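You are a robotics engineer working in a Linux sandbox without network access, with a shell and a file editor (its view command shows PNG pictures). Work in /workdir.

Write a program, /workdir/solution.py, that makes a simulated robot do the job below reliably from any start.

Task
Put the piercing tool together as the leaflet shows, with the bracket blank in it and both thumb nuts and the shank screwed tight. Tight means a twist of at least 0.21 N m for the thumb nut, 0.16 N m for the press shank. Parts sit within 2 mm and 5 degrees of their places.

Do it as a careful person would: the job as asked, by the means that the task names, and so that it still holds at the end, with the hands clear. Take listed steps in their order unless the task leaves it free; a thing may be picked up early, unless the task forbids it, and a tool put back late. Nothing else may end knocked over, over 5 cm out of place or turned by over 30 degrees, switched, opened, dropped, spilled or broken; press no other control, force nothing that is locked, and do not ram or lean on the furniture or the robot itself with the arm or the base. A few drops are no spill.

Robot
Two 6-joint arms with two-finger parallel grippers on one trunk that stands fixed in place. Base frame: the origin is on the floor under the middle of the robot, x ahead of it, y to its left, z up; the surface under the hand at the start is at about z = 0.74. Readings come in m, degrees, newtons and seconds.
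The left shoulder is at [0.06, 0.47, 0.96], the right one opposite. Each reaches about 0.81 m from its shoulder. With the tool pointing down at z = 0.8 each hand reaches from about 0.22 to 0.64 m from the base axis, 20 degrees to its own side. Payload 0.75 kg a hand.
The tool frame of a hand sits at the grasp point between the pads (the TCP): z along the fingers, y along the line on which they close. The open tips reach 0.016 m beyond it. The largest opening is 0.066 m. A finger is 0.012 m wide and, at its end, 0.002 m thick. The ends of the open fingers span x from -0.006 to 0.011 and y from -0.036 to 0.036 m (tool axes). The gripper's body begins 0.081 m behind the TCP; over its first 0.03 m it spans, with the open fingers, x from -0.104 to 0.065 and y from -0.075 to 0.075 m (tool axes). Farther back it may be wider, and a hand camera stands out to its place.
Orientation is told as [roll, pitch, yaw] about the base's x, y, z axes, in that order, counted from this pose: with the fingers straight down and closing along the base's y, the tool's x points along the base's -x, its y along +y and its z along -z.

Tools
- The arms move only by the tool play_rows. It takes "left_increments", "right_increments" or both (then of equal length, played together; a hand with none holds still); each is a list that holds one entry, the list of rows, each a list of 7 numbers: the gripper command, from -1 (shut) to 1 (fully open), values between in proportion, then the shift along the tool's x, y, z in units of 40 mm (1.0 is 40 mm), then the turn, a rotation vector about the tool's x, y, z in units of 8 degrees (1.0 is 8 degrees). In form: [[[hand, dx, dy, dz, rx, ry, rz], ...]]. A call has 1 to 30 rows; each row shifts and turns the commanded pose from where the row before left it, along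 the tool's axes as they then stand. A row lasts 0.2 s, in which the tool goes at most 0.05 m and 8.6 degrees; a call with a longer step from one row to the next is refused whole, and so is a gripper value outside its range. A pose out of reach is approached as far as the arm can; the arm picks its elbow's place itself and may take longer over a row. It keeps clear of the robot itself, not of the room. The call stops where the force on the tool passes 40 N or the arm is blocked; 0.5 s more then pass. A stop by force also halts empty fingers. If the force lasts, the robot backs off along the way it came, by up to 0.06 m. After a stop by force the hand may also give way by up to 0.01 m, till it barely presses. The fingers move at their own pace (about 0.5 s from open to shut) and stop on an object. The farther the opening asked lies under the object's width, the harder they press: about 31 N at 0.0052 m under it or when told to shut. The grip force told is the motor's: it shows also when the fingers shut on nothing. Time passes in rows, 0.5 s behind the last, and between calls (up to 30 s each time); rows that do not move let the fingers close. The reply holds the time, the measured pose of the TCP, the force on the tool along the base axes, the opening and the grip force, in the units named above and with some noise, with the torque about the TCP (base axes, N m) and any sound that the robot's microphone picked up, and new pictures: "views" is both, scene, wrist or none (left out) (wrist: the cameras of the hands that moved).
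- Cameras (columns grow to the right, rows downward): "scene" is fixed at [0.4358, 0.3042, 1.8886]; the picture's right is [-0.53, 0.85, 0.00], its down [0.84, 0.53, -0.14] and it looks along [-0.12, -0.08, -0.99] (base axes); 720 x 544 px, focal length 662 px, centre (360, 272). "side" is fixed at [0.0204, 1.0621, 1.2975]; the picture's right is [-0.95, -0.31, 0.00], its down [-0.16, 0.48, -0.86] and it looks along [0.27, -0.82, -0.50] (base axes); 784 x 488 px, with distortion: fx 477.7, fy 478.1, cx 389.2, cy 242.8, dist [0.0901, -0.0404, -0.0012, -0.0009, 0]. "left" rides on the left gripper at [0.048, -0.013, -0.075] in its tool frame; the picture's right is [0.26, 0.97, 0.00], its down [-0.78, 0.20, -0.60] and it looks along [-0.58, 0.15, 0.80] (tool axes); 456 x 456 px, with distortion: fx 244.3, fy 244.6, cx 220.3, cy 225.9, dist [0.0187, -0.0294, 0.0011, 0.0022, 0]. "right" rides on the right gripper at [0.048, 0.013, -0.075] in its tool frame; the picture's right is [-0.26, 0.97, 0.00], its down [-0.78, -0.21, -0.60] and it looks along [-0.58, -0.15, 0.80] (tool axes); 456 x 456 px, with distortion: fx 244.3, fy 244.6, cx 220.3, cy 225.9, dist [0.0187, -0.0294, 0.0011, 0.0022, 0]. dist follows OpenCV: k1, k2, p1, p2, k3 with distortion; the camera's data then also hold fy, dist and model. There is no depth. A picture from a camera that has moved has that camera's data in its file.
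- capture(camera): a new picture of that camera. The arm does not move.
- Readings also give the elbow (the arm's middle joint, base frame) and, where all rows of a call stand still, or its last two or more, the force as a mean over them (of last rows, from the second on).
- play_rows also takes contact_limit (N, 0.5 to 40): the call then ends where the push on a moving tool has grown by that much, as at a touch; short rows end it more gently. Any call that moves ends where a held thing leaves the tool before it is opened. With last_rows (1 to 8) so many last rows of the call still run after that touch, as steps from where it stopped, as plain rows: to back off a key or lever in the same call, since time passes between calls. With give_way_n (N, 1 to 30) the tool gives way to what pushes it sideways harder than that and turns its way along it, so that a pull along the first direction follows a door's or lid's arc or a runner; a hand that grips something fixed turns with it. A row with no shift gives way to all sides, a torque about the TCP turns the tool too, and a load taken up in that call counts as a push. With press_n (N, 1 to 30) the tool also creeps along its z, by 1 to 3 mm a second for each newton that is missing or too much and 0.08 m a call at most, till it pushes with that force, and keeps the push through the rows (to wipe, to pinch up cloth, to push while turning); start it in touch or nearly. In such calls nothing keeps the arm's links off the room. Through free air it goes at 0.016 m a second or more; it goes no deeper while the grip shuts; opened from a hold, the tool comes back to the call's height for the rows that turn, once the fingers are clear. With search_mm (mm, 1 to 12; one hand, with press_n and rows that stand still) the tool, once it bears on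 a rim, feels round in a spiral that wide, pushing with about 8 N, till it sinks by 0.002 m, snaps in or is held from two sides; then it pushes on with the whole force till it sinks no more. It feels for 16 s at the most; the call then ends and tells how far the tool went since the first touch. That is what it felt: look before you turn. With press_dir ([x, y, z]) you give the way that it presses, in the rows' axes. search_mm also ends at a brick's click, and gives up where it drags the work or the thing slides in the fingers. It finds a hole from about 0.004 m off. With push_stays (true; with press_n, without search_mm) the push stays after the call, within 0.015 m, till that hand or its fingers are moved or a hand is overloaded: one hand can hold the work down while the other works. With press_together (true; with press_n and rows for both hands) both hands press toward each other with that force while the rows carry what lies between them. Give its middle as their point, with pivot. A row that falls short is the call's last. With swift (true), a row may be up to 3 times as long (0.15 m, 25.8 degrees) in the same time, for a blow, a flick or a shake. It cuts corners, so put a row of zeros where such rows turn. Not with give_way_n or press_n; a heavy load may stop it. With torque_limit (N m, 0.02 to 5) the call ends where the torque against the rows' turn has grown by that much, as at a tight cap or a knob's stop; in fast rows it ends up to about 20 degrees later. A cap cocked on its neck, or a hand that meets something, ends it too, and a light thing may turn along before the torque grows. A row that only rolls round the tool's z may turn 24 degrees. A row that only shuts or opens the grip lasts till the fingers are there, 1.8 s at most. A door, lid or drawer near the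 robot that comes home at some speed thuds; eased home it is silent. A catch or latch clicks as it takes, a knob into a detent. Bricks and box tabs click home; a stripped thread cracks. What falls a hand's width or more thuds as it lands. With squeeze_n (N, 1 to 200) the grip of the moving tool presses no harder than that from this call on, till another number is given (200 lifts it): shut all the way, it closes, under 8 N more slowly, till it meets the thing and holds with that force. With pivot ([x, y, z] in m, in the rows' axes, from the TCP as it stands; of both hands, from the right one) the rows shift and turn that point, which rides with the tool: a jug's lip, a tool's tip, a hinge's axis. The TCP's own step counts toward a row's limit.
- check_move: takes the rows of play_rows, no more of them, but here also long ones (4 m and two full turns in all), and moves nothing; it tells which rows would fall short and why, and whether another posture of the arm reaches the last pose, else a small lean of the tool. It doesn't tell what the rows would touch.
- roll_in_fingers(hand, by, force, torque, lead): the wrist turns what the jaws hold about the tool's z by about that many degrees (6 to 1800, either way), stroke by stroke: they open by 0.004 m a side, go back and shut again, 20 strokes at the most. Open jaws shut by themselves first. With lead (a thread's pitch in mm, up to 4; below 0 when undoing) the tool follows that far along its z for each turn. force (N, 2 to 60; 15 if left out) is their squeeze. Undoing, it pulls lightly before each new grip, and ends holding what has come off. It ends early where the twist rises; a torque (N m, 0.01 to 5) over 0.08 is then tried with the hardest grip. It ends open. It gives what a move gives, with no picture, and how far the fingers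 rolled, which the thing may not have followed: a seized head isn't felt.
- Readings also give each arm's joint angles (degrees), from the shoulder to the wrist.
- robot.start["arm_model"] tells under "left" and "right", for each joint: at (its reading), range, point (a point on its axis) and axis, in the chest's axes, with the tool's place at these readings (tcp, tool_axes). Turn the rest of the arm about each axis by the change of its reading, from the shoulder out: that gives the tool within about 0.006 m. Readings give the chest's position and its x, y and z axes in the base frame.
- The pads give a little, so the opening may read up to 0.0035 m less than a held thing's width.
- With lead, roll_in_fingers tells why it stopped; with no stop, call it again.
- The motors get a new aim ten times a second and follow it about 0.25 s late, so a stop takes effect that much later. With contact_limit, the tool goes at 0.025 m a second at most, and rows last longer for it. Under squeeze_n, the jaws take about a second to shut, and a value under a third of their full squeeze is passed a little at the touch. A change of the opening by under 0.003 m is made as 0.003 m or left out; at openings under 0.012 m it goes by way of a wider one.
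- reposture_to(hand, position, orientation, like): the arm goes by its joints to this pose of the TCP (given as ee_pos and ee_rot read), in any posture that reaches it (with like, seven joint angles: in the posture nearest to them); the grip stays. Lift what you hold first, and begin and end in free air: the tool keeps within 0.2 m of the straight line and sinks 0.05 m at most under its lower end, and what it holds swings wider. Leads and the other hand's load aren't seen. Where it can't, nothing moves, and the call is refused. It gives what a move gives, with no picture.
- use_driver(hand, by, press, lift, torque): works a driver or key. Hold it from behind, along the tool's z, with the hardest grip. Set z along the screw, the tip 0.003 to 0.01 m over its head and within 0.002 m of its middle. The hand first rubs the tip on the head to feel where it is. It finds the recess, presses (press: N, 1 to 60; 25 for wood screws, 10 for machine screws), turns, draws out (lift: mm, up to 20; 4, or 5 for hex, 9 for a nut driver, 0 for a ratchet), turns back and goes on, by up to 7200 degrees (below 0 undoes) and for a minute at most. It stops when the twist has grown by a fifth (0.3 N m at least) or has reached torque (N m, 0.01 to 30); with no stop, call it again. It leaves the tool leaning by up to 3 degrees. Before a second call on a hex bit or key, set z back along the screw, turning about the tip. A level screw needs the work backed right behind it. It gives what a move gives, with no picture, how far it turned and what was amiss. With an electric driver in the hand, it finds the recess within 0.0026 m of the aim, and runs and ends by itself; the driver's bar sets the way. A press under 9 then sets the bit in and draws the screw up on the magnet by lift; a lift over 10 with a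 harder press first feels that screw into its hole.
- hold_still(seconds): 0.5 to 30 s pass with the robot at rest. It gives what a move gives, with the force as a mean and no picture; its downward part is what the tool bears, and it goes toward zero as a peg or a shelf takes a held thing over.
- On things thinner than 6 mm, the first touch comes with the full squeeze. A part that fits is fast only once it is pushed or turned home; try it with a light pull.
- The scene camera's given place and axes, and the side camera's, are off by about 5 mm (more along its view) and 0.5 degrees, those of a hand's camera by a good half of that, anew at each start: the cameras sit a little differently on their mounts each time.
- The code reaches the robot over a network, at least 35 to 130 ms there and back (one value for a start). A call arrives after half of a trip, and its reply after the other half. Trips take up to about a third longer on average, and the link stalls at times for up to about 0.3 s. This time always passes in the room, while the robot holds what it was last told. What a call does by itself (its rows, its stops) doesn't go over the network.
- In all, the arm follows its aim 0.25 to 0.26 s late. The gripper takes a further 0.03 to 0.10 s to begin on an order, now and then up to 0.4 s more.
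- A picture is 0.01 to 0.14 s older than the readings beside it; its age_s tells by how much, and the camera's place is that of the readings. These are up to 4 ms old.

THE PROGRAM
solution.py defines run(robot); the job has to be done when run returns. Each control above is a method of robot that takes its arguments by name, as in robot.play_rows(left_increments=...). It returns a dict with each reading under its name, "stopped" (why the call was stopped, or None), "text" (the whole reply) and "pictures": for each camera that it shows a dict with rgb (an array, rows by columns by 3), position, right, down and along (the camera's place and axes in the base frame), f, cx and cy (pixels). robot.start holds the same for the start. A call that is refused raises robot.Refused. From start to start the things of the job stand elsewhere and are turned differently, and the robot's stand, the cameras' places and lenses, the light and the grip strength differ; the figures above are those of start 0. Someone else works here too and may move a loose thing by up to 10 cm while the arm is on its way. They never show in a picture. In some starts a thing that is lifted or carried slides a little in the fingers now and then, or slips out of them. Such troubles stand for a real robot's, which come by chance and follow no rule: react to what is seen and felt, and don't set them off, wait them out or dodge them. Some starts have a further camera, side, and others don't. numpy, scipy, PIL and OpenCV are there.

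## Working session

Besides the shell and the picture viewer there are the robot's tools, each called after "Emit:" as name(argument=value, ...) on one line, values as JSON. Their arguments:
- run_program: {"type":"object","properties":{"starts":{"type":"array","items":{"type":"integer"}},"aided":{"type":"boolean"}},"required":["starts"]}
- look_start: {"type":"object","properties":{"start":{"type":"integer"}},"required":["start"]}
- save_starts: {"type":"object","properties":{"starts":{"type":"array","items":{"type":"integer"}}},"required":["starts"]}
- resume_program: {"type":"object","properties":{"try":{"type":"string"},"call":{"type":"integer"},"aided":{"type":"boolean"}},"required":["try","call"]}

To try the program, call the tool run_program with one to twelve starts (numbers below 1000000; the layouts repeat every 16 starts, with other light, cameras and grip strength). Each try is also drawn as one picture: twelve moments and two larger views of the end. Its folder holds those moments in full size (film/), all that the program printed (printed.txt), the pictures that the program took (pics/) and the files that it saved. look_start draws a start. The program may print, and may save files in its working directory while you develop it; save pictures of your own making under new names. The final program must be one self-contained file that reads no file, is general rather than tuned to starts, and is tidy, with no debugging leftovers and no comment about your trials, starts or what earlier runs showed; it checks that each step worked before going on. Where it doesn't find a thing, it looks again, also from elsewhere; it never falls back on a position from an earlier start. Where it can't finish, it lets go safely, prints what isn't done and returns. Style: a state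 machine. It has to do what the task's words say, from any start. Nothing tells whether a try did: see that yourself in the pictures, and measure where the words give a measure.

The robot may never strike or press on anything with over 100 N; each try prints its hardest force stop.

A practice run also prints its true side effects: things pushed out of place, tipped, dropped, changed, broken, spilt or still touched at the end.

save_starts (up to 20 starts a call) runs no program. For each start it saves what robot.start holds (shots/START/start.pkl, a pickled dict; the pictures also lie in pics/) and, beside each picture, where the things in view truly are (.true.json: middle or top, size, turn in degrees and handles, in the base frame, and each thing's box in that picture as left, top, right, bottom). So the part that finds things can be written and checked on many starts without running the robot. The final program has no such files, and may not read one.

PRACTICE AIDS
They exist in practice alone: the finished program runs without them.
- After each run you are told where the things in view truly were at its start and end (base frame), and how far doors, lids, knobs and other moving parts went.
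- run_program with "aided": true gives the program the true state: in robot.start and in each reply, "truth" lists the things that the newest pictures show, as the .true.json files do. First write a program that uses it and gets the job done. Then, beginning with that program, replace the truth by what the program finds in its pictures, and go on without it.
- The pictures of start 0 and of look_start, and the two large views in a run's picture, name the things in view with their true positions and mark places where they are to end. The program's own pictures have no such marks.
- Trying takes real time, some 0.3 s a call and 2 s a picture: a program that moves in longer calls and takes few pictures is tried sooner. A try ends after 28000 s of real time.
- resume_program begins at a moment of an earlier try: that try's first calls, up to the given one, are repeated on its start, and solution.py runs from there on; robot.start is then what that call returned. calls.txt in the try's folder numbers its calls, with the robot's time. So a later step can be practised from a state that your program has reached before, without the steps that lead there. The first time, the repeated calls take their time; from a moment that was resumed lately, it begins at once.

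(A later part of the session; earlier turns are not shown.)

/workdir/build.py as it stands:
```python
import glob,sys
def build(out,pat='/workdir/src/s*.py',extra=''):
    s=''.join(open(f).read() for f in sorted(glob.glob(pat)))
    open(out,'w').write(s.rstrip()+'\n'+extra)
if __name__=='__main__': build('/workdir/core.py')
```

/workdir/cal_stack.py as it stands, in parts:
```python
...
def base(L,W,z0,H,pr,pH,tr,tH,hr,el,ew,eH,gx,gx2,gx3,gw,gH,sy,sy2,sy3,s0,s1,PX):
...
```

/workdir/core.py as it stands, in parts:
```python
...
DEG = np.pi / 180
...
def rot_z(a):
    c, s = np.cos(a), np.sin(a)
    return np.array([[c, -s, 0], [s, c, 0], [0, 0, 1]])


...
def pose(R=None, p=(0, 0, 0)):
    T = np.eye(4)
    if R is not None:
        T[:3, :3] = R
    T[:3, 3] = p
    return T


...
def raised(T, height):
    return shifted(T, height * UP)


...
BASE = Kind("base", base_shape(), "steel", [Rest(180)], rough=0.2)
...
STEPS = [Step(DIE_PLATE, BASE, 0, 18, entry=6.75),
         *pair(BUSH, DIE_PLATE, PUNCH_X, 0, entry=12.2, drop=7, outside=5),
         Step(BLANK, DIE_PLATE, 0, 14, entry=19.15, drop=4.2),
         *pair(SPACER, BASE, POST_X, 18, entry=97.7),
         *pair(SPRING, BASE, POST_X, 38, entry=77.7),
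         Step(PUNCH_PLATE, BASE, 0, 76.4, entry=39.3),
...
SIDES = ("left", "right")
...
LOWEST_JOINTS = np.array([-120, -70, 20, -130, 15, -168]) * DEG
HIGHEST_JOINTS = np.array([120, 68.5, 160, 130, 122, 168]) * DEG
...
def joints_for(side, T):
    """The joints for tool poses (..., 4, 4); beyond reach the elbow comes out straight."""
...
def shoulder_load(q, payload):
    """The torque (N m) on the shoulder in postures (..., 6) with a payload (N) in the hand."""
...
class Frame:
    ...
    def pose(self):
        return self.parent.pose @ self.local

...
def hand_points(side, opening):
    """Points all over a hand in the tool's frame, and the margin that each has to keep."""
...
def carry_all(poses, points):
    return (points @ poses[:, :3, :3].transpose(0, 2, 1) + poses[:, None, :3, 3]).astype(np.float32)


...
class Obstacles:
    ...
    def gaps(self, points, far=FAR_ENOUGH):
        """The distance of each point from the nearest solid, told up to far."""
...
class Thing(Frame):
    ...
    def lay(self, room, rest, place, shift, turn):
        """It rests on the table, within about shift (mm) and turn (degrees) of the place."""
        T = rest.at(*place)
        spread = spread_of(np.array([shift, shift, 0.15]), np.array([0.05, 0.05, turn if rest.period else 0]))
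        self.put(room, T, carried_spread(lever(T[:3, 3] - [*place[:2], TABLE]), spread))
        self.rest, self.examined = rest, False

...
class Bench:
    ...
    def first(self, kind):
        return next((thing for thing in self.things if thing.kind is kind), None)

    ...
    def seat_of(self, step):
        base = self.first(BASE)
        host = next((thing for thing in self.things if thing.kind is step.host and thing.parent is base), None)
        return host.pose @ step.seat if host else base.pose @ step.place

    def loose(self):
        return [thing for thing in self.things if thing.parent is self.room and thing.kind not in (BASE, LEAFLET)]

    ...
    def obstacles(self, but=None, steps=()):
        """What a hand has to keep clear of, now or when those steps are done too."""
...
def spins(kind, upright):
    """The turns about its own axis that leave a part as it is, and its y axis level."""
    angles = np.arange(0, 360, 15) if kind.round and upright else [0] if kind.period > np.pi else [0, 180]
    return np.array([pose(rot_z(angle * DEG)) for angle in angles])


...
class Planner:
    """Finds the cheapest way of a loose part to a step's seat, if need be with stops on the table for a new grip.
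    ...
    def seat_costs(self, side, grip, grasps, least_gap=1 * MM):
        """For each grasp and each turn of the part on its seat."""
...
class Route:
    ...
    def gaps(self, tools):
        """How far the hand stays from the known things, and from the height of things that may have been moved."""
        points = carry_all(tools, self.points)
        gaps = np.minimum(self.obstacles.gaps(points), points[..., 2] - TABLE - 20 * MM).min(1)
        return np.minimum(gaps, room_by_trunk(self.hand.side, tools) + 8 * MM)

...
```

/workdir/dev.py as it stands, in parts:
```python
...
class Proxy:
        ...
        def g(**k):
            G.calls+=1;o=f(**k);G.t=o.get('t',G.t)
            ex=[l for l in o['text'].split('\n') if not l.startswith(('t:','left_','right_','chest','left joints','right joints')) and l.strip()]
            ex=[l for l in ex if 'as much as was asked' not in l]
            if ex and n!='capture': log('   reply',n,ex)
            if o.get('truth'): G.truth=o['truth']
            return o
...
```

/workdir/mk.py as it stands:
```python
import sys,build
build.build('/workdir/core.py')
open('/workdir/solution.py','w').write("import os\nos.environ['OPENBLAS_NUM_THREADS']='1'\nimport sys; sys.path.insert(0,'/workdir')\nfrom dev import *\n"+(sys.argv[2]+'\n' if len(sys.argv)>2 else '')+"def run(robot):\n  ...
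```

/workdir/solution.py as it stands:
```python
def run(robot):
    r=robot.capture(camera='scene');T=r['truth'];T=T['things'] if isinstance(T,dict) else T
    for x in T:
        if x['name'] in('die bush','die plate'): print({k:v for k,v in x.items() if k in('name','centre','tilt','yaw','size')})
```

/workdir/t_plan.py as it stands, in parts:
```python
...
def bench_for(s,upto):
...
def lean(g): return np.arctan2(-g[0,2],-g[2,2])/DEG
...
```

```bash
cd /workdir && cat src/s40_kinematics.py | sed -n 1,82p
```

```text
# ------------------------------------------------------------------ kinematics

SIDES = ("left", "right")
SHOULDER = {"left": np.array([0.06, 0.47, 0.96]), "right": np.array([0.06, -0.47, 0.96])}
UPPER_ARM, FOREARM, HAND = np.array([0.06, 0.0, 0.3]), 0.3, 0.1997
ELBOW_STRAIGHT = np.arctan2(UPPER_ARM[0], UPPER_ARM[2])
LOWEST_JOINTS = np.array([-120, -70, 20, -130, 15, -168]) * DEG
HIGHEST_JOINTS = np.array([120, 68.5, 160, 130, 122, 168]) * DEG
LIFTING_LIMIT = 12.5  # N m on the shoulder


def chain(side, q):
    """The tool's pose at the joints q, with a point on each joint's axis and the axes."""
    waist = rot_z(q[0])
    upper = waist @ rot_y(q[1])
    fore = upper @ rot_y(q[2])
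    rolled = fore @ rot_z(q[3])
    R = rolled @ rot_y(q[4]) @ rot_z(q[5])
    shoulder = SHOULDER[side]
    elbow = shoulder + upper @ UPPER_ARM
    wrist = elbow + FOREARM * fore[:, 2]
    return (pose(R, wrist + HAND * R[:, 2]), np.array([shoulder, shoulder, elbow, wrist, wrist, wrist]),
            np.array([UP, waist[:, 1], waist[:, 1], fore[:, 2], rolled[:, 1], R[:, 2]]))


def tool_at(side, q):
    return chain(side, q)[0]


def jacobian(side, q):
    T, points, axes = chain(side, q)
    return np.vstack([np.cross(axes, T[:3, 3] - points).T, axes.T])


def joints_for(side, T):
    """The joints for tool poses (..., 4, 4); beyond reach the elbow comes out straight."""
    R = T[..., :3, :3]
    wrist = T[..., :3, 3] - HAND * R[..., 2] - SHOULDER[side]
    upper = length(UPPER_ARM)
    bend = np.arccos(np.clip(((wrist ** 2).sum(-1) - upper ** 2 - FOREARM ** 2) / (2 * upper * FOREARM), -1, 1))
    waist = np.arctan2(wrist[..., 1], wrist[..., 0])
    shoulder = (np.arctan2(np.hypot(wrist[..., 0], wrist[..., 1]), wrist[..., 2]) - ELBOW_STRAIGHT
                - np.arctan2(FOREARM * np.sin(bend), upper + FOREARM * np.cos(bend)))
    elbow = bend + ELBOW_STRAIGHT
    cw, sw, cp, sp = np.cos(waist), np.sin(waist), np.cos(shoulder + elbow), np.sin(shoulder + elbow)
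    fore = np.stack([np.stack([cw * cp, sw * cp, -sp], -1), np.stack([-sw, cw, 0 * cw], -1),
                     np.stack([cw * sp, sw * sp, cp], -1)], -2)
    M = fore @ R
    return np.stack([waist, shoulder, elbow, np.arctan2(M[..., 1, 2], M[..., 0, 2]),
                     np.arccos(np.clip(M[..., 2, 2], -1, 1)), np.arctan2(M[..., 2, 1], -M[..., 2, 0])], -1)


def strain(q):
    """What a posture costs: little in the middle of the joints' ranges, infinity beyond them."""
    room = np.minimum(q - LOWEST_JOINTS, HIGHEST_JOINTS - q)
    comfort = np.array([10, 8, 20, 70, 25, 25]) * DEG
    return np.where(room.min(-1) < 0, np.inf, (np.clip(1 - room / comfort, 0, 1) ** 2).sum(-1))


def shoulder_load(q, payload):
    """The torque (N m) on the shoulder in postures (..., 6) with a payload (N) in the hand."""
    _, shoulder, elbow, roll, pitch, _ = np.moveaxis(q, -1, 0)
    to_elbow = length(UPPER_ARM) * np.sin(shoulder + ELBOW_STRAIGHT)
    to_wrist = to_elbow + FOREARM * np.sin(shoulder + elbow)
    to_tool = to_wrist + HAND * (np.sin(shoulder + elbow) * np.cos(pitch) + np.cos(shoulder + elbow) * np.cos(roll) * np.sin(pitch))
    return 8.5 * (to_elbow + to_wrist) + (3.07 + payload) * to_tool


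def gravity_load(side, q):
    """The torques (N m) that the arm's own weight puts on its joints."""
    T, points, axes = chain(side, q)
    shoulder, elbow, wrist = points[1:4]
    masses = ((0.79, shoulder + 0.75 * (elbow - shoulder), 2), (0.32, elbow + 0.35 * (wrist - elbow), 3),
              (0.41, elbow + 0.84 * (wrist - elbow), 4), (0.12, wrist + 0.047 * T[:3, 2], 5),
              (0.6, wrist + 0.095 * T[:3, 2] - 0.015 * T[:3, 0], 6))
    load = np.zeros(6)
    for mass, centre, carried_by in masses:
        arms = centre - points[:carried_by]
        load[:carried_by] += 9.81 * mass * (axes[:carried_by, 1] * arms[:, 0] - axes[:carried_by, 0] * arms[:, 1])
    return load
```

```bash
cd /workdir && cat > t_x.py <<'E'
from t_plan import *
for s,i in((2,12),(2,13),(2,14),(14,14),(14,13)):
    b=bench_for(s,i);st=STEPS[i];t=[t for t in b.loose() if t.kind is st.kind][0];g=st.kind.grip;p=Planner(b,t,st)
    if s==14: base=b.first(BASE);base.lay(b.room,base.rest,(.436,.005,-90*DEG),1,1);p=Planner(b,t,st)
    for side in SIDES:
        c=p.seat_costs(side,g,g.tools);o=[]
        for k in np.argsort([abs(lean(x)) for x in g.tools],kind='stable'):
            L=lean(g.tools[k])
            if abs(L)>75 or not np.isfinite(c[k].min()): continue
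            j=c[k].argmin();T=np.array([raised(b.seat_of(st)@spins(st.kind,True)[j]@pose(rot_z(-a*DEG)),.0035)@g.tools[k] for a in range(-170,171,5)]);q=joints_for(side,T)
            lim=np.minimum(q-LOWEST_JOINTS,HIGHEST_JOINTS-q).min(1)>3*DEG
            pts=hand_points(side,g.to_take)[0];free=b.obstacles(but=t).gaps(carry_all(T,pts[pts[:,2]<0])).min(1)>.006
            def span(f): return 5*(np.append(f[33::-1],False).argmin()+np.append(f[35:],False).argmin())
            o.append('%.0f:c%.1f L%.1f %d/%d/%d/%d'%(L,c[k].min(),shoulder_load(q[34],0),span(lim&free),span(lim&free&(q[:,2]>32*DEG)),span(lim&free&(q[:,2]>32*DEG)&(shoulder_load(q,0)<12.8)),span(lim&free&(q[:,2]>32*DEG)&(shoulder_load(q,0)<12.5))))
        if o: print(s,st.name,side,' | '.join(o[:9]))
E
python t_x.py | cut -c1-330
```

```text
2 thumb nut on the right right -10:c7.3 L9.2 110/80/80/80 | -15:c6.7 L8.9 130/115/115/115 | 20:c6.5 L8.6 60/55/55/55 | -20:c7.0 L8.6 140/130/130/130 | 26:c6.7 L8.3 65/60/60/60 | -26:c7.7 L8.5 150/140/140/140 | 32:c7.1 L8.1 65/60/60/60 | -32:c9.0 L8.3 150/140/140/140 | 38:c7.9 L7.9 65/65/65/65
2 thumb nut on the left left -10:c7.5 L9.2 105/75/75/75 | -15:c6.6 L8.9 125/110/110/110 | -20:c6.8 L8.7 135/125/125/125 | 26:c7.3 L8.5 60/55/55/55 | -26:c7.5 L8.5 145/135/135/135 | 32:c7.5 L8.1 65/65/65/65 | -32:c8.8 L8.3 145/140/140/140 | 38:c8.3 L7.9 65/65/65/65 | -38:c11.0 L8.1 145/145/145/145
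2 press shank left -26:c11.8 L9.4 60/45/45/45 | 32:c9.8 L9.1 30/25/25/25 | -32:c9.6 L9.1 85/75/75/75 | 38:c8.5 L8.9 40/35/35/35 | -38:c11.3 L8.9 95/90/90/90 | 44:c9.2 L8.7 45/45/45/45 | -44:c14.2 L8.7 105/100/100/100 | 50:c10.7 L8.6 40/35/35/35 | -50:c15.6 L8.6 40/40/40/40
2 press shank right -26:c11.5 L9.4 60/45/45/45 | 32:c9.8 L9.1 35/30/30/30 | -32:c9.6 L9.1 85/80/80/80 | 38:c8.1 L8.9 40/35/35/35 | -38:c11.4 L8.8 100/90/90/90 | 44:c9.0 L8.7 45/45/45/45 | -44:c14.4 L8.6 100/100/100/100 | 50:c10.5 L8.5 40/40/40/40 | -50:c15.8 L8.6 40/40/40/40
14 press shank left -3:c10.8 L9.3 100/0/0/0 | -6:c7.1 L9.1 140/100/100/100 | -10:c6.3 L8.9 155/130/130/130 | 15:c8.5 L8.9 65/55/55/55 | -15:c6.4 L8.8 160/145/145/145 | 20:c7.8 L8.8 65/60/60/60 | -20:c6.7 L8.6 160/150/150/150 | 26:c7.1 L8.1 75/70/70/70 | -26:c7.5 L8.4 165/155/155/155
14 press shank right -6:c9.4 L9.3 95/15/15/15 | -10:c6.9 L9.0 125/105/105/105 | -15:c6.7 L8.8 145/125/125/125 | -20:c7.0 L8.6 150/140/140/140 | 26:c6.8 L8.3 65/60/60/60 | -26:c7.8 L8.3 155/145/145/145 | 32:c7.3 L8.1 65/65/65/65 | -32:c9.1 L8.1 155/150/150/150 | 38:c8.1 L7.9 70/70/70/70
14 thumb nut on the left left -0:c1.2 L8.3 285/285/285/285 | 3:c5.2 L8.4 290/290/290/290 | -3:c5.2 L8.2 285/285/285/285 | 6:c5.3 L8.5 275/275/275/275 | -6:c5.3 L8.1 285/285/285/285 | 10:c5.5 L8.6 275/275/275/275 | -10:c5.5 L7.9 285/285/285/285 | 15:c5.9 L8.5 260/145/145/145 | -15:c5.8 L7.8 285/285/285/285
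14 thumb nut on the left right 32:c8.8 L9.1 30/25/25/25 | -32:c9.9 L9.1 80/70/70/70 | 38:c8.2 L8.9 35/35/35/35 | -38:c11.5 L8.9 95/90/90/90 | 44:c9.1 L8.7 45/45/45/45 | -44:c14.5 L8.7 100/100/100/100
```

```bash
cd /workdir && python mk.py && cat solution.py && wc -l src/*.py && cat src/s80_job.py
```

```text
import os
os.environ['OPENBLAS_NUM_THREADS']='1'
import sys; sys.path.insert(0,'/workdir')
from dev import *
def run(robot):
    go(robot,)
   113 src/s10_geometry.py
   115 src/s20_shape.py
   105 src/s25_parts.py
   125 src/s27_kinds.py
    82 src/s30_picture.py
    97 src/s35_fit.py
    82 src/s40_kinematics.py
    17 src/s42_body.py
    91 src/s44_belief.py
   146 src/s45_arm.py
    90 src/s47_hand.py
   199 src/s50_table.py
    83 src/s55_clear.py
   240 src/s60_bench.py
   234 src/s65_plan.py
   180 src/s70_moves.py
   551 src/s80_job.py
  2550 total
# ------------------------------------------------------------------ the job

PLATE_PLAY = spread_of(np.array([0.25, 0.25, 0]), np.array([0, 0, 0.2]))
SLIP = spread_of(np.array([2.5, 0.1, 3]), np.array([0.5, 7, 0.5]))
STIFF, TWIST_MARGIN = 0.15, 0.075  # N m: more than a free thread reads; the wrist's friction and the reading's noise
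MOST_TRIES, MOST_MISSES, MOST_STROKES, MOST_STIFF_STROKES, MOST_EARLY_CARRIES = 14, 12, 80, 12, 10


class Job:
    """The state machine: each state is a method that returns the next state, or None at the end."""

    def __init__(self, robot):
        self.bench = Bench(robot)
        self.steps = list(STEPS)
        self.ready = self.giving_up = False
        self.leg = self.spin = self.shift = self.angle = None
        self.early_carries = 0
        self.begin_step()

    def begin_step(self):
        self.tries = self.searches = self.strokes = self.stiff_strokes = self.pulls = 0
        self.failures, self.misses = [], []
        self.placed = None

    def advance(self, state):
        try:
            return state()
        except (Trouble, self.bench.robot.Refused) as trouble:
            print("Trouble:", trouble)
            self.tries += 1
            if state in (self.pick, self.set_down):
                self.failures.append(self.leg.tool)
            return self.recover if self.tries < MOST_TRIES + 4 else self.report

    # ---- looking around

    def clear_view(self):
        for hand in self.bench.hands:
            park(self.bench, hand)
        return self.bench.look_from_above()

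    def look_at(self, hand, point, distance, shunned=(), slant=0.0):
        """Takes the hand's camera to a view of the point, the other hand out of the way; None if it cannot get there."""
        T = viewpoint(self.bench, hand, point, distance, shunned, slant)
        if T is None:
            return None
        for other in self.bench.hands:
            if other is not hand:
                park(self.bench, other)
        travel(self.bench, hand, T)
        return self.bench.look(hand)

    def sweep(self, distance, sought=None):
        """Looks with the hands' cameras at the parts of the table that count as unseen, till the sought kind turns up."""
        bench, tried, close = self.bench, np.zeros(MAP_SIZE, bool), distance < 0.3
        for _ in range(14):
            unseen = bench.unseen & ~tried & (cv2.dilate(bench.top.astype(np.uint8), disc(30 * MM)) > 0)
            for kind, margin in ((BASE, 10 * MM), (LEAFLET, 15 * MM)):
                if bench.first(kind):
                    unseen &= ~footprint(bench.first(kind), margin if close else 45 * MM)
            unseen = cv2.morphologyEx(unseen.astype(np.uint8), cv2.MORPH_OPEN, disc(10 * MM))
            area = unseen * cv2.GaussianBlur(unseen.astype(np.float32), (0, 0), 30) * (2 * np.pi * (30 * CELL) ** 2)
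            if area.max() < (0.0002 if close else 0.002) or (sought and any(thing.kind is sought for thing in bench.things if thing.parent is bench.room)):
                break
            point = MAP_POINTS[np.unravel_index(area.argmax(), MAP_SIZE)].astype(float)
            tried |= np.linalg.norm(MAP_POINTS - point, axis=2) < 60 * MM
            view = self.look_at(bench.hands[0 if point[1] > 0 else 1], point, distance)
            if view:
                if bench.first(BASE):
                    view.observe(bench.first(BASE))
                bench.survey(view)

    def find_base(self):
        """Finds the base and the leaflet: from above if the arms do not hide them, else with the hands' cameras."""
        bench = self.bench
        bench.start_afresh()
        for look in (bench.look_from_above, self.clear_view):
            bench.survey(look())
        for kind in (LEAFLET, BASE):
            if not bench.first(kind):
                bench.unseen = WORK_AREA.copy()
                self.sweep((0.4, 0.33, 0.46)[self.tries % 3], kind)
        if not bench.first(BASE):
            raise Trouble("the base is not in sight")
        return self.calibrate

    def calibrate(self):
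        """Learns the errors of the arms and their cameras from several sights of the base."""
        bench, base = self.bench, self.bench.first(BASE)
        for hand in reversed(bench.hands):
            poses, sights = [], 0
            for distance in (0.3, 0.26, 0.22, 0.28, 0.24):
                view = sights < 3 and self.look_at(hand, base.middle, distance + 0.015 * (self.tries % 3), poses)
                if view:
                    poses.append(hand.pose)
                    view.observe_fingers()
                    if view.observe(base, least_share=PLAINLY_SEEN):
                        sights += 1
                        if bench.first(LEAFLET):
                            view.observe(bench.first(LEAFLET))
            if sights < 2:
                raise Trouble("the " + hand.side + " camera does not see the base where it should")
        return self.take_stock

    def take_stock(self):
        bench = self.bench
        view = self.clear_view()
        view.observe(bench.first(BASE))
        for thing in bench.loose():
            bench.forget(thing)
        bench.survey(view)
        self.sweep(0.3)
        if any(self.surplus(step.kind) < 0 for step in self.steps if step.kind not in TWINS):
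            self.look_again([thing for thing in bench.loose() if self.surplus(thing.kind) > 0 and thing.kind.shape.radius < 40 * MM], 0.22)
        self.ready = True
        self.begin_step()
        return self.choose

    def surplus(self, kind):
        """How many more of the kind are thought to lie on the table than are still needed."""
        return sum(thing.kind is kind for thing in self.bench.loose()) - sum(step.kind is kind for step in self.steps)

    def look_again(self, doubtful, distance, sought=None):
        """Looks from near by at the doubtful things, and at whatever was odd or hidden."""
        bench = self.bench
        odd = cv2.morphologyEx(bench.strange.astype(np.uint8), cv2.MORPH_OPEN, disc(2 * MM))
        bench.unseen |= WORK_AREA & (cv2.dilate(odd, disc(25 * MM)) > 0)
        for thing in doubtful:
            bench.unseen |= footprint(thing, 25 * MM)
            bench.forget(thing)
        self.sweep(distance, sought)

    def search(self):
        """Looks for a missing part: first among the spare things, then among all that it may be taken for, then everywhere."""
        bench, kind = self.bench, self.steps[0].kind
        self.searches += 1
        if self.searches > 4:
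            return self.give_up
        doubtful = [thing for thing in bench.loose() if not thing.examined and thing.kind.shape.radius < 2.5 * kind.shape.radius]
        spare = [thing for thing in doubtful if self.surplus(thing.kind) > 0]
        for thing in spare:
            if TWINS.get(thing.kind) is kind:
                thing.kind, thing.rest = kind, kind.rests[0]
                return self.choose
        if self.searches > 2:
            bench.unseen = WORK_AREA.copy()
        again = [thing for thing in bench.loose() if thing.kind is kind or thing in (spare if self.searches == 1 else doubtful)]
        self.look_again(again, (0.22, 0.2, 0.29, 0.24)[self.searches - 1], kind)
        return self.choose

    # ---- getting a part

    def choose(self):
        if not self.steps:
            return self.finish
        bench, step = self.bench, self.steps[0]
        if self.tries >= MOST_TRIES:
            return self.give_up
        bench.survey(self.clear_view())
        self.leg = self.early_leg()
        if self.leg:
            self.early_carries += 1
            return self.pick
        self.tries += 1
        legs = [Planner(bench, thing, step, self.failures).first_leg() for thing in bench.loose() if thing.kind is step.kind]
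        self.leg = min(filter(None, legs), key=lambda leg: leg.cost, default=None)
        return self.pick if self.leg else self.search

    def early_leg(self):
        """A carry that takes a later step's part out of a place where the growing tool would bar the way to it."""
        for thing in self.bench.loose() if self.early_carries < MOST_EARLY_CARRIES else []:
            due = next((k for k, step in enumerate(self.steps) if step.kind is thing.kind), 0)
            leg = due and Planner(self.bench, thing, self.steps[due], self.failures, self.steps[:due]).early_leg()
            if leg:
                return leg
        return None

    def pick(self):
        bench, leg = self.bench, self.leg
        hand, thing, grip = leg.hand, leg.thing, leg.grip
        expected, kind = leg.tool, thing.kind
        hand.set_opening(WIDEST)
        travel(bench, hand, raised(expected, LOOK_RISE))
        view = bench.look(hand)
        view.observe(bench.first(BASE))
        if not bench.examine(view, thing):
            self.failures.append(expected)
            bench.forget(thing)
            bench.survey(view)
            return self.choose
        for other in bench.loose():
            if other is not thing and length(other.middle - thing.middle) < other.kind.shape.radius + 90 * MM:
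                view.observe(other)
        if (thing.kind is not kind or length(between(expected, leg.tool)[3:]) > 30 * DEG
                or np.isinf(Planner(bench, thing, self.steps[0]).table_costs(hand.side, leg.tool[None], grip)[0])):
            return self.choose
        hand.set_opening(grip.to_take + 3 * MM * bool(leg.skew))
        glide(hand, raised(leg.tool, 20 * MM))
        settle(hand, raised(leg.tool, 20 * MM), 2 * MM)
        left = lower(hand, leg.tool, 10 * MM, 5)
        if left < 3 * MM and bench.look(hand).observe(thing):
            settle(hand, raised(leg.tool, -0.5 * MM), 1.2 * MM, 1.2 * MM)
            hand.set_opening(0)
            if hand.grips(grip.width):
                self.take_into_hand()
                return self.drag if grip is kind.ends else self.lift
        self.failures.append(leg.tool)
        hand.set_opening(grip.to_take + 3 * MM * bool(leg.skew))
        glide(hand, raised(hand.pose, LOOK_RISE))
        thing.lay(bench.room, thing.rest, thing.place, 4, 5)
        return self.choose

    def take_into_hand(self):
        """The fingers have shut: they have centred the part and laid it square to themselves."""
        leg = self.leg
        hand, thing, spot = leg.hand, leg.thing, carry(leg.grasp, leg.grip.pad)
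        local = thing.seen_from(hand)[0] @ leg.spin
        R = rot_exp(np.cross(local[:3, :3] @ leg.grasp[:3, 1], [0, 1, 0])) @ local[:3, :3]
        local = pose(R, carry(local, spot) * [1, 0, 1] - R @ spot)
        thing.put(hand, local, carried_spread(lever(local[:3, 3] - leg.grip.pad), spread_of(np.array([0.6, 0.3, 0.6]), np.array([1, 2, 1]))))
        hand.hold(thing)

    def watch_held(self, view):
        """Sees how the part now sits in the fingers."""
        thing = view.hand.held
        pivot = lever(thing.local[:3, 3] - self.leg.grip.pad)
        thing.loosen(carried_spread(pivot, spread_of(0.05, 0.15)))
        return any(view.observe(thing, carried_spread(pivot, scale * SLIP)) for scale in (1, 6))

    def drag(self):
        hand, thing = self.leg.hand, self.leg.thing
        drag_nearer(self.bench, hand, shoulder_load(hand.joints, hand.payload) - 1.5)
        thing.lay(self.bench.room, thing.rest, thing.place, 4, 5)
        self.let_go(35 * MM)
        return self.choose

    def lift(self):
        hand = self.leg.hand
        for limit in (LIFTING_LIMIT, LIFTING_LIMIT - 0.6, LIFTING_LIMIT - 1.2):
            if shoulder_load(hand.joints, hand.payload) > limit:
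                drag_nearer(self.bench, hand, limit - 0.2)
            start = hand.pose
            glide(hand, raised(start, 16 * MM), 5 * MM)
            if hand.pose[2, 3] - start[2, 3] > 7 * MM:
                break
            hand.bias = np.zeros(6)
            glide(hand, start)
        else:
            raise Trouble("the " + hand.held.kind.name + " does not come off the table")
        if not self.watch_held(self.bench.look(hand)):
            raise Trouble("the " + hand.held.kind.name + " is not seen in the fingers")
        return self.set_down if self.leg.stop else self.bring

    def let_go(self, rise):
        hand = self.leg.hand
        hand.set_opening(self.leg.grip.to_let_go)
        hand.hold(None)
        hand.rest()
        glide(hand, raised(hand.pose, rise), 8 * MM)

    def set_down(self):
        bench, leg = self.bench, self.leg
        hand, thing = leg.hand, leg.thing
        planner = Planner(bench, thing, self.steps[0])
        if np.isinf(planner.stop_pose(leg, leg.stop)[0]):
            leg.stop = planner.way_out(leg)
        goal = planner.stop_pose(leg, leg.stop)[1]

        def over_table(height):
            T = goal @ leg.hold
            return raised(T, TABLE + height - carry(T @ thing.local, thing.kind.shape.corners)[:, 2].min())

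        travel(bench, hand, over_table(15 * MM))
        view = bench.look(hand)
        view.observe(bench.first(BASE))
        self.watch_held(view)
        glide(hand, over_table(6 * MM))
        lower(hand, raised(goal @ leg.hold, -6 * MM), 4 * MM, thing.kind.weight + 3)
        thing.lay(bench.room, leg.stop[0], leg.stop[0].place_of(hand.pose @ inverse(leg.hold)), *((4, 5) if leg.pivoted else (1.5, 2)))
        self.let_go(35 * MM)
        return self.give_up if self.giving_up else self.choose

    # ---- fitting it

    @property
    def seat(self):
        return self.bench.seat_of(self.steps[0])

    def tool_over_seat(self, height):
        return raised(self.seat @ self.spin, height) @ inverse(self.leg.thing.local)

    def watch_tool(self, view):
        """Sees where the base and the larger parts on it are from here; the plates have some play."""
        base = self.bench.first(BASE)
        view.observe(base)
        for thing in self.bench.things:
            if thing.parent is base and thing is not self.placed and thing.kind in (DIE_PLATE, PUNCH_PLATE, TOP_PLATE, NUT):
                thing.loosen(PLATE_PLAY * (thing.kind is not NUT))
                view.observe(thing)

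    def bring(self):
        bench, hand, thing, step = self.bench, self.leg.hand, self.leg.thing, self.steps[0]
        costs = Planner(bench, thing, step).seat_costs(hand.side, self.leg.grip, inverse(thing.local)[None], -1 * MM)[0]
        if np.isinf(costs.min()):
            raise Trouble("the " + thing.kind.name + " cannot be brought to its seat as it is held")
        self.spin, self.misses = spins(thing.kind, True)[costs.argmin()], []
        travel(bench, hand, shifted(self.tool_over_seat(step.entry + HOVER), step.outside * self.seat[:3, 0]))
        return self.line_up

    def line_up(self):
        hand, step = self.leg.hand, self.steps[0]
        if len(self.misses) >= MOST_MISSES:
            raise Trouble("the " + step.name + " does not go in")
        self.shift, sights = likeliest_hole(self.misses), 0
        for _ in range(3):
            view = self.bench.look(hand)
            self.watch_tool(view)
            sights += self.watch_held(view)
            if self.leg.pivoted:
                raise Trouble("the " + step.kind.name + " has turned in the fingers")
            goal = shifted(self.tool_over_seat(step.entry + 3 * MM), self.shift)
            near = length(miss(hand, goal)[:2]) < 2.5 * MM and length(miss(hand, goal)) < 5 * MM
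            settle(hand, goal, 0.5 * MM, 2 * MM)
            if near and sights:
                break
        if not sights:
            raise Trouble("the " + step.kind.name + " is not seen in the fingers")
        return self.insert

    def insert(self):
        """Lowers the part into its guide, and sees that it went in rather than gave way in the fingers."""
        hand, thing, step = self.leg.hand, self.leg.thing, self.steps[0]
        depth, before = min(5 * MM, step.entry - step.drop), thing.local
        left = lower(hand, shifted(self.tool_over_seat(step.entry - depth), self.shift), 3 * MM, thing.kind.weight + 4)
        self.watch_held(self.bench.look(hand))
        corners = thing.kind.shape.corners
        given = (carry(hand.pose @ thing.local, corners) - carry(hand.pose @ before, corners))[:, 2].max()
        if step.torque:
            return self.start_thread
        return self.back_off if left + max(given - 1.5 * MM, 0) >= 2 * MM or self.leg.pivoted else self.push_home

    def push_home(self):
        hand, weight, drop = self.leg.hand, self.leg.thing.kind.weight, self.steps[0].drop
        if lower(hand, self.tool_over_seat(drop + 2 * MM), 10 * MM, weight + 8) >= 2 * MM:
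            return self.back_off
        left = lower(hand, self.tool_over_seat(drop or -5 * MM), 3.5 * MM, weight + 3)
        return self.release if left < (2 if drop else 7) * MM else self.back_off

    def back_off(self):
        hand, step = self.leg.hand, self.steps[0]
        landed = -miss(hand, self.tool_over_seat(step.entry))
        if abs(landed[2]) < 3 * MM:
            self.bench.note_touch(self.leg.thing, self.bench.fitted(step.host), landed[2] + 0.5 * MM)
        self.misses.append(landed)
        glide(hand, raised(hand.pose, max(0, -landed[2]) + 5 * MM), 6 * MM)
        return self.line_up

    def leave_on_seat(self, height, off=np.zeros(6)):
        base, self.placed = self.bench.first(BASE), self.leg.thing
        spread = spread_of(np.array([0.6, 0.6, 0.15 + height / MM]), np.array([0.1, 0.1, 0.4]))
        self.placed.put(base, inverse(base.pose) @ raised(nudged(self.seat, off), height), spread)
        self.leg.hand.hold(None)

    def release(self):
        self.leave_on_seat(0)
        self.let_go(self.steps[0].entry + HOVER)
        return self.check

    # ---- screwing it down

    def tool_on_screw(self, angle):
        """The tool's pose on the part, turned clockwise about the screw's axis."""
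        return raised(self.seat @ self.spin @ pose(rot_z(-angle)), 3.5 * MM) @ self.leg.grasp

    def swing_to(self, angle):
        """Turns the hand about the screw: by the wrist alone if the tool is upright, else with the whole arm."""
        hand, start, self.angle = self.leg.hand, self.angle, angle
        if tilt_of(self.leg.grasp) < 1 * DEG:
            return hand.roll(angle - start)
        angles = np.linspace(start, angle, int(abs(angle - start) / (8 * DEG)) + 2)
        path, bias = np.array([hand.reading_at(self.tool_on_screw(angle)) for angle in angles]), hand.bias
        stopped = hand.follow(path[1:] + (hand.joints - path[0]) * (hand.grip < -0.9))
        hand.bias = bias
        return stopped

    def start_thread(self):
        """Turns the part onto its thread and tries it with a light pull, before the fingers let go of it."""
        hand, thing = self.leg.hand, self.leg.thing
        lower(hand, self.tool_over_seat(0), 3 * MM, thing.kind.weight + 3)
        landed = -miss(hand, self.tool_over_seat(self.steps[0].entry))
        self.angle = self.pulls = self.stiff_strokes = 0
        self.swing_to(min(120 * DEG, room_to_turn(self.bench, hand, self.tool_on_screw, thing)[1]))
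        if comes_up(hand, 3):
            self.misses.append(landed)
            glide(hand, raised(hand.pose, max(0, -landed[2]) + 3 * MM), 6 * MM)
            return self.line_up
        self.leave_on_seat(4 * MM)
        return self.turn

    def turn(self):
        """One stroke, in bits that get short as the twist rises; it ends before slipping fingers can creep off the part."""
        hand, grip = self.leg.hand, self.leg.grip
        needed = self.steps[0].torque + TWIST_MARGIN + 0.1 * np.sin(tilt_of(hand.pose))
        start, end, peak = self.angle, room_to_turn(self.bench, hand, self.tool_on_screw, self.placed)[1], 0.0
        while self.angle < end - 1 * DEG and peak < needed and hand.grips(grip.width + 1 * MM):
            if self.swing_to(min(end, self.angle + (8 if peak > STIFF or self.stiff_strokes else 20) * DEG)):
                break
            if hand.twist > STIFF:
                peak = max(peak, hand.twist - 0.07)
                hand.rest(3)
                peak = max(peak, hand.twist)
            if peak > STIFF:
                end = min(end, self.angle + 40 * DEG)
            elif self.angle - start > 45 * DEG:
                self.pulls = self.stiff_strokes = 0
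        self.strokes += 1
        self.stiff_strokes += peak > STIFF
        self.pulls += peak >= needed
        done = self.pulls >= 2 or self.stiff_strokes >= MOST_STIFF_STROKES or self.strokes % MOST_STROKES == 0
        slipped_off = hand.opening < grip.width - 6 * MM
        if not slipped_off:
            hand.set_opening(grip.to_take)
        if done or slipped_off:
            self.leave_screw()
            return self.check if done else self.return_to_screw
        return self.regrip

    def leave_screw(self):
        glide(self.leg.hand, raised(self.leg.hand.pose, 30 * MM), 8 * MM)

    def regrip(self):
        hand, grip = self.leg.hand, self.leg.grip
        start, end = room_to_turn(self.bench, hand, self.tool_on_screw, self.placed)
        hand.relax()
        if self.swing_to(max(start, end - 90 * DEG) if self.stiff_strokes else start):
            raise Trouble("the hand does not turn back")
        self.watch_tool(self.bench.look(hand))
        goal = self.tool_on_screw(self.angle)
        if length(miss(hand, goal)) < 9 * MM:
            settle(hand, goal, (1.2 if self.stiff_strokes else 1.8) * MM, 2.2 * MM, 8)
            hand.set_opening(0)
            if hand.grips(grip.width):
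                hand.relax()
                return self.turn
            hand.set_opening(grip.to_take)
        raise Trouble("the fingers miss the " + self.placed.kind.name)

    def return_to_screw(self):
        hand, self.angle = self.leg.hand, 0
        hand.set_opening(self.leg.grip.to_take)
        travel(self.bench, hand, raised(self.tool_on_screw(0), 30 * MM))
        self.watch_tool(self.bench.look(hand))
        settle(hand, raised(self.tool_on_screw(0), 30 * MM), 1.5 * MM, 3 * MM)
        if lower(hand, self.tool_on_screw(0), 10 * MM, 5) > 4 * MM:
            raise Trouble("the fingers land on the " + self.placed.kind.name)
        return self.regrip

    # ---- checking, recovering and ending

    def check(self):
        """Measures how the part sits; looks again from other sides before it calls that wrong."""
        bench, hand, thing, step = self.bench, self.leg.hand, self.placed, self.steps[0]
        poses, off = [], None
        for spread in (spread_of(np.array([1.2, 1.2, 2]), 2), spread_of(np.array([2, 2, 5]), 5), spread_of(np.array([4, 4, 9]), 8)):
            view = self.look_at(hand, thing.middle, 0.12 + 0.6 * thing.kind.shape.radius, poses, 45 * DEG)
            if view:
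                poses.append(hand.pose)
                self.watch_tool(view)
                if view.observe(thing, spread):
                    off = between(self.seat, thing.pose)
                    if length(off[:2]) < 2 * MM and off[2] < 2.2 * MM and tilt_of(thing.pose) < 4 * DEG:
                        if step.torque and self.pulls < 2:
                            break
                        self.leave_on_seat(0, off * [1, 1, 0, 0, 0, not thing.kind.round])
                        self.steps.pop(0)
                        self.begin_step()
                        return self.choose
        self.tries += 1
        if off is not None and step.torque and length(off[:2]) < 2.5 * MM and self.tries <= MOST_TRIES:
            self.pulls, self.stiff_strokes = min(self.pulls, 1), min(self.stiff_strokes, 1)
            return self.return_to_screw
        if off is not None:
            thing.attach(bench.room)
            thing.rest, thing.examined = thing.kind.rests[0], True
        else:
            bench.forget(thing)
        self.placed = None
        return self.choose

    def recover(self):
        """Gets the hands into free air, and a part that is still held back onto the table."""
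        bench = self.bench
        for hand in bench.hands:
            hand.rest()
            thing = hand.held
            if thing and hand.opening < self.leg.grip.width - 5 * MM:
                if self.leg.stop is None and length((thing.pose - self.seat)[:2, 3]) < 8 * MM:
                    self.leave_on_seat(0)
                else:
                    bench.forget(thing)
                    hand.hold(None)
            if not hand.held and hand.grip < 0 and self.leg:
                hand.set_opening(self.leg.grip.to_let_go)
            if not Route(bench, hand).rise() and hand.held:
                return self.leave_here
            if hand.held:
                self.leg.stop = Planner(bench, thing, self.steps[0], self.failures).way_out(self.leg)
                return self.set_down
        if self.giving_up or self.tries > MOST_TRIES:
            return self.give_up
        return self.check if self.placed else self.choose if self.ready else self.find_base

    def leave_here(self):
        """Lowers a part that the arm cannot raise till it rests, and lets go of it."""
        hand, thing = self.leg.hand, self.leg.thing
        height = carry(thing.pose, thing.kind.shape.corners)[:, 2].min() - TABLE
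        hand.bias = np.zeros(6)
        lower(hand, raised(hand.pose, -height - 5 * MM), 6 * MM, thing.kind.weight + 3)
        if length((thing.pose - self.seat)[:2, 3]) < 15 * MM:
            return self.release
        thing.lay(self.bench.room, thing.rest, thing.place, 6, 8)
        self.let_go(35 * MM)
        return self.give_up if self.giving_up else self.choose

    def give_up(self):
        self.giving_up = True
        return self.recover if any(hand.held for hand in self.bench.hands) else self.finish

    def finish(self):
        for hand in self.bench.hands:
            park(self.bench, hand)
        return self.report

    def report(self):
        if self.steps:
            print("Not done:", ", ".join(step.name for step in self.steps))
        else:
            print("The piercing tool is together, with the nuts and the shank tight.")


def footprint(thing, margin):
    mask = np.zeros(MAP_SIZE, np.uint8)
    fill_hull(mask, (carry(thing.pose, thing.kind.shape.corners)[:, :2] - MAP_CORNER) / CELL)
    return cv2.dilate(mask, disc(margin)) > 0


def run(robot):
    job = Job(robot)
    state = job.find_base
    while state:
        state = job.advance(state)
```

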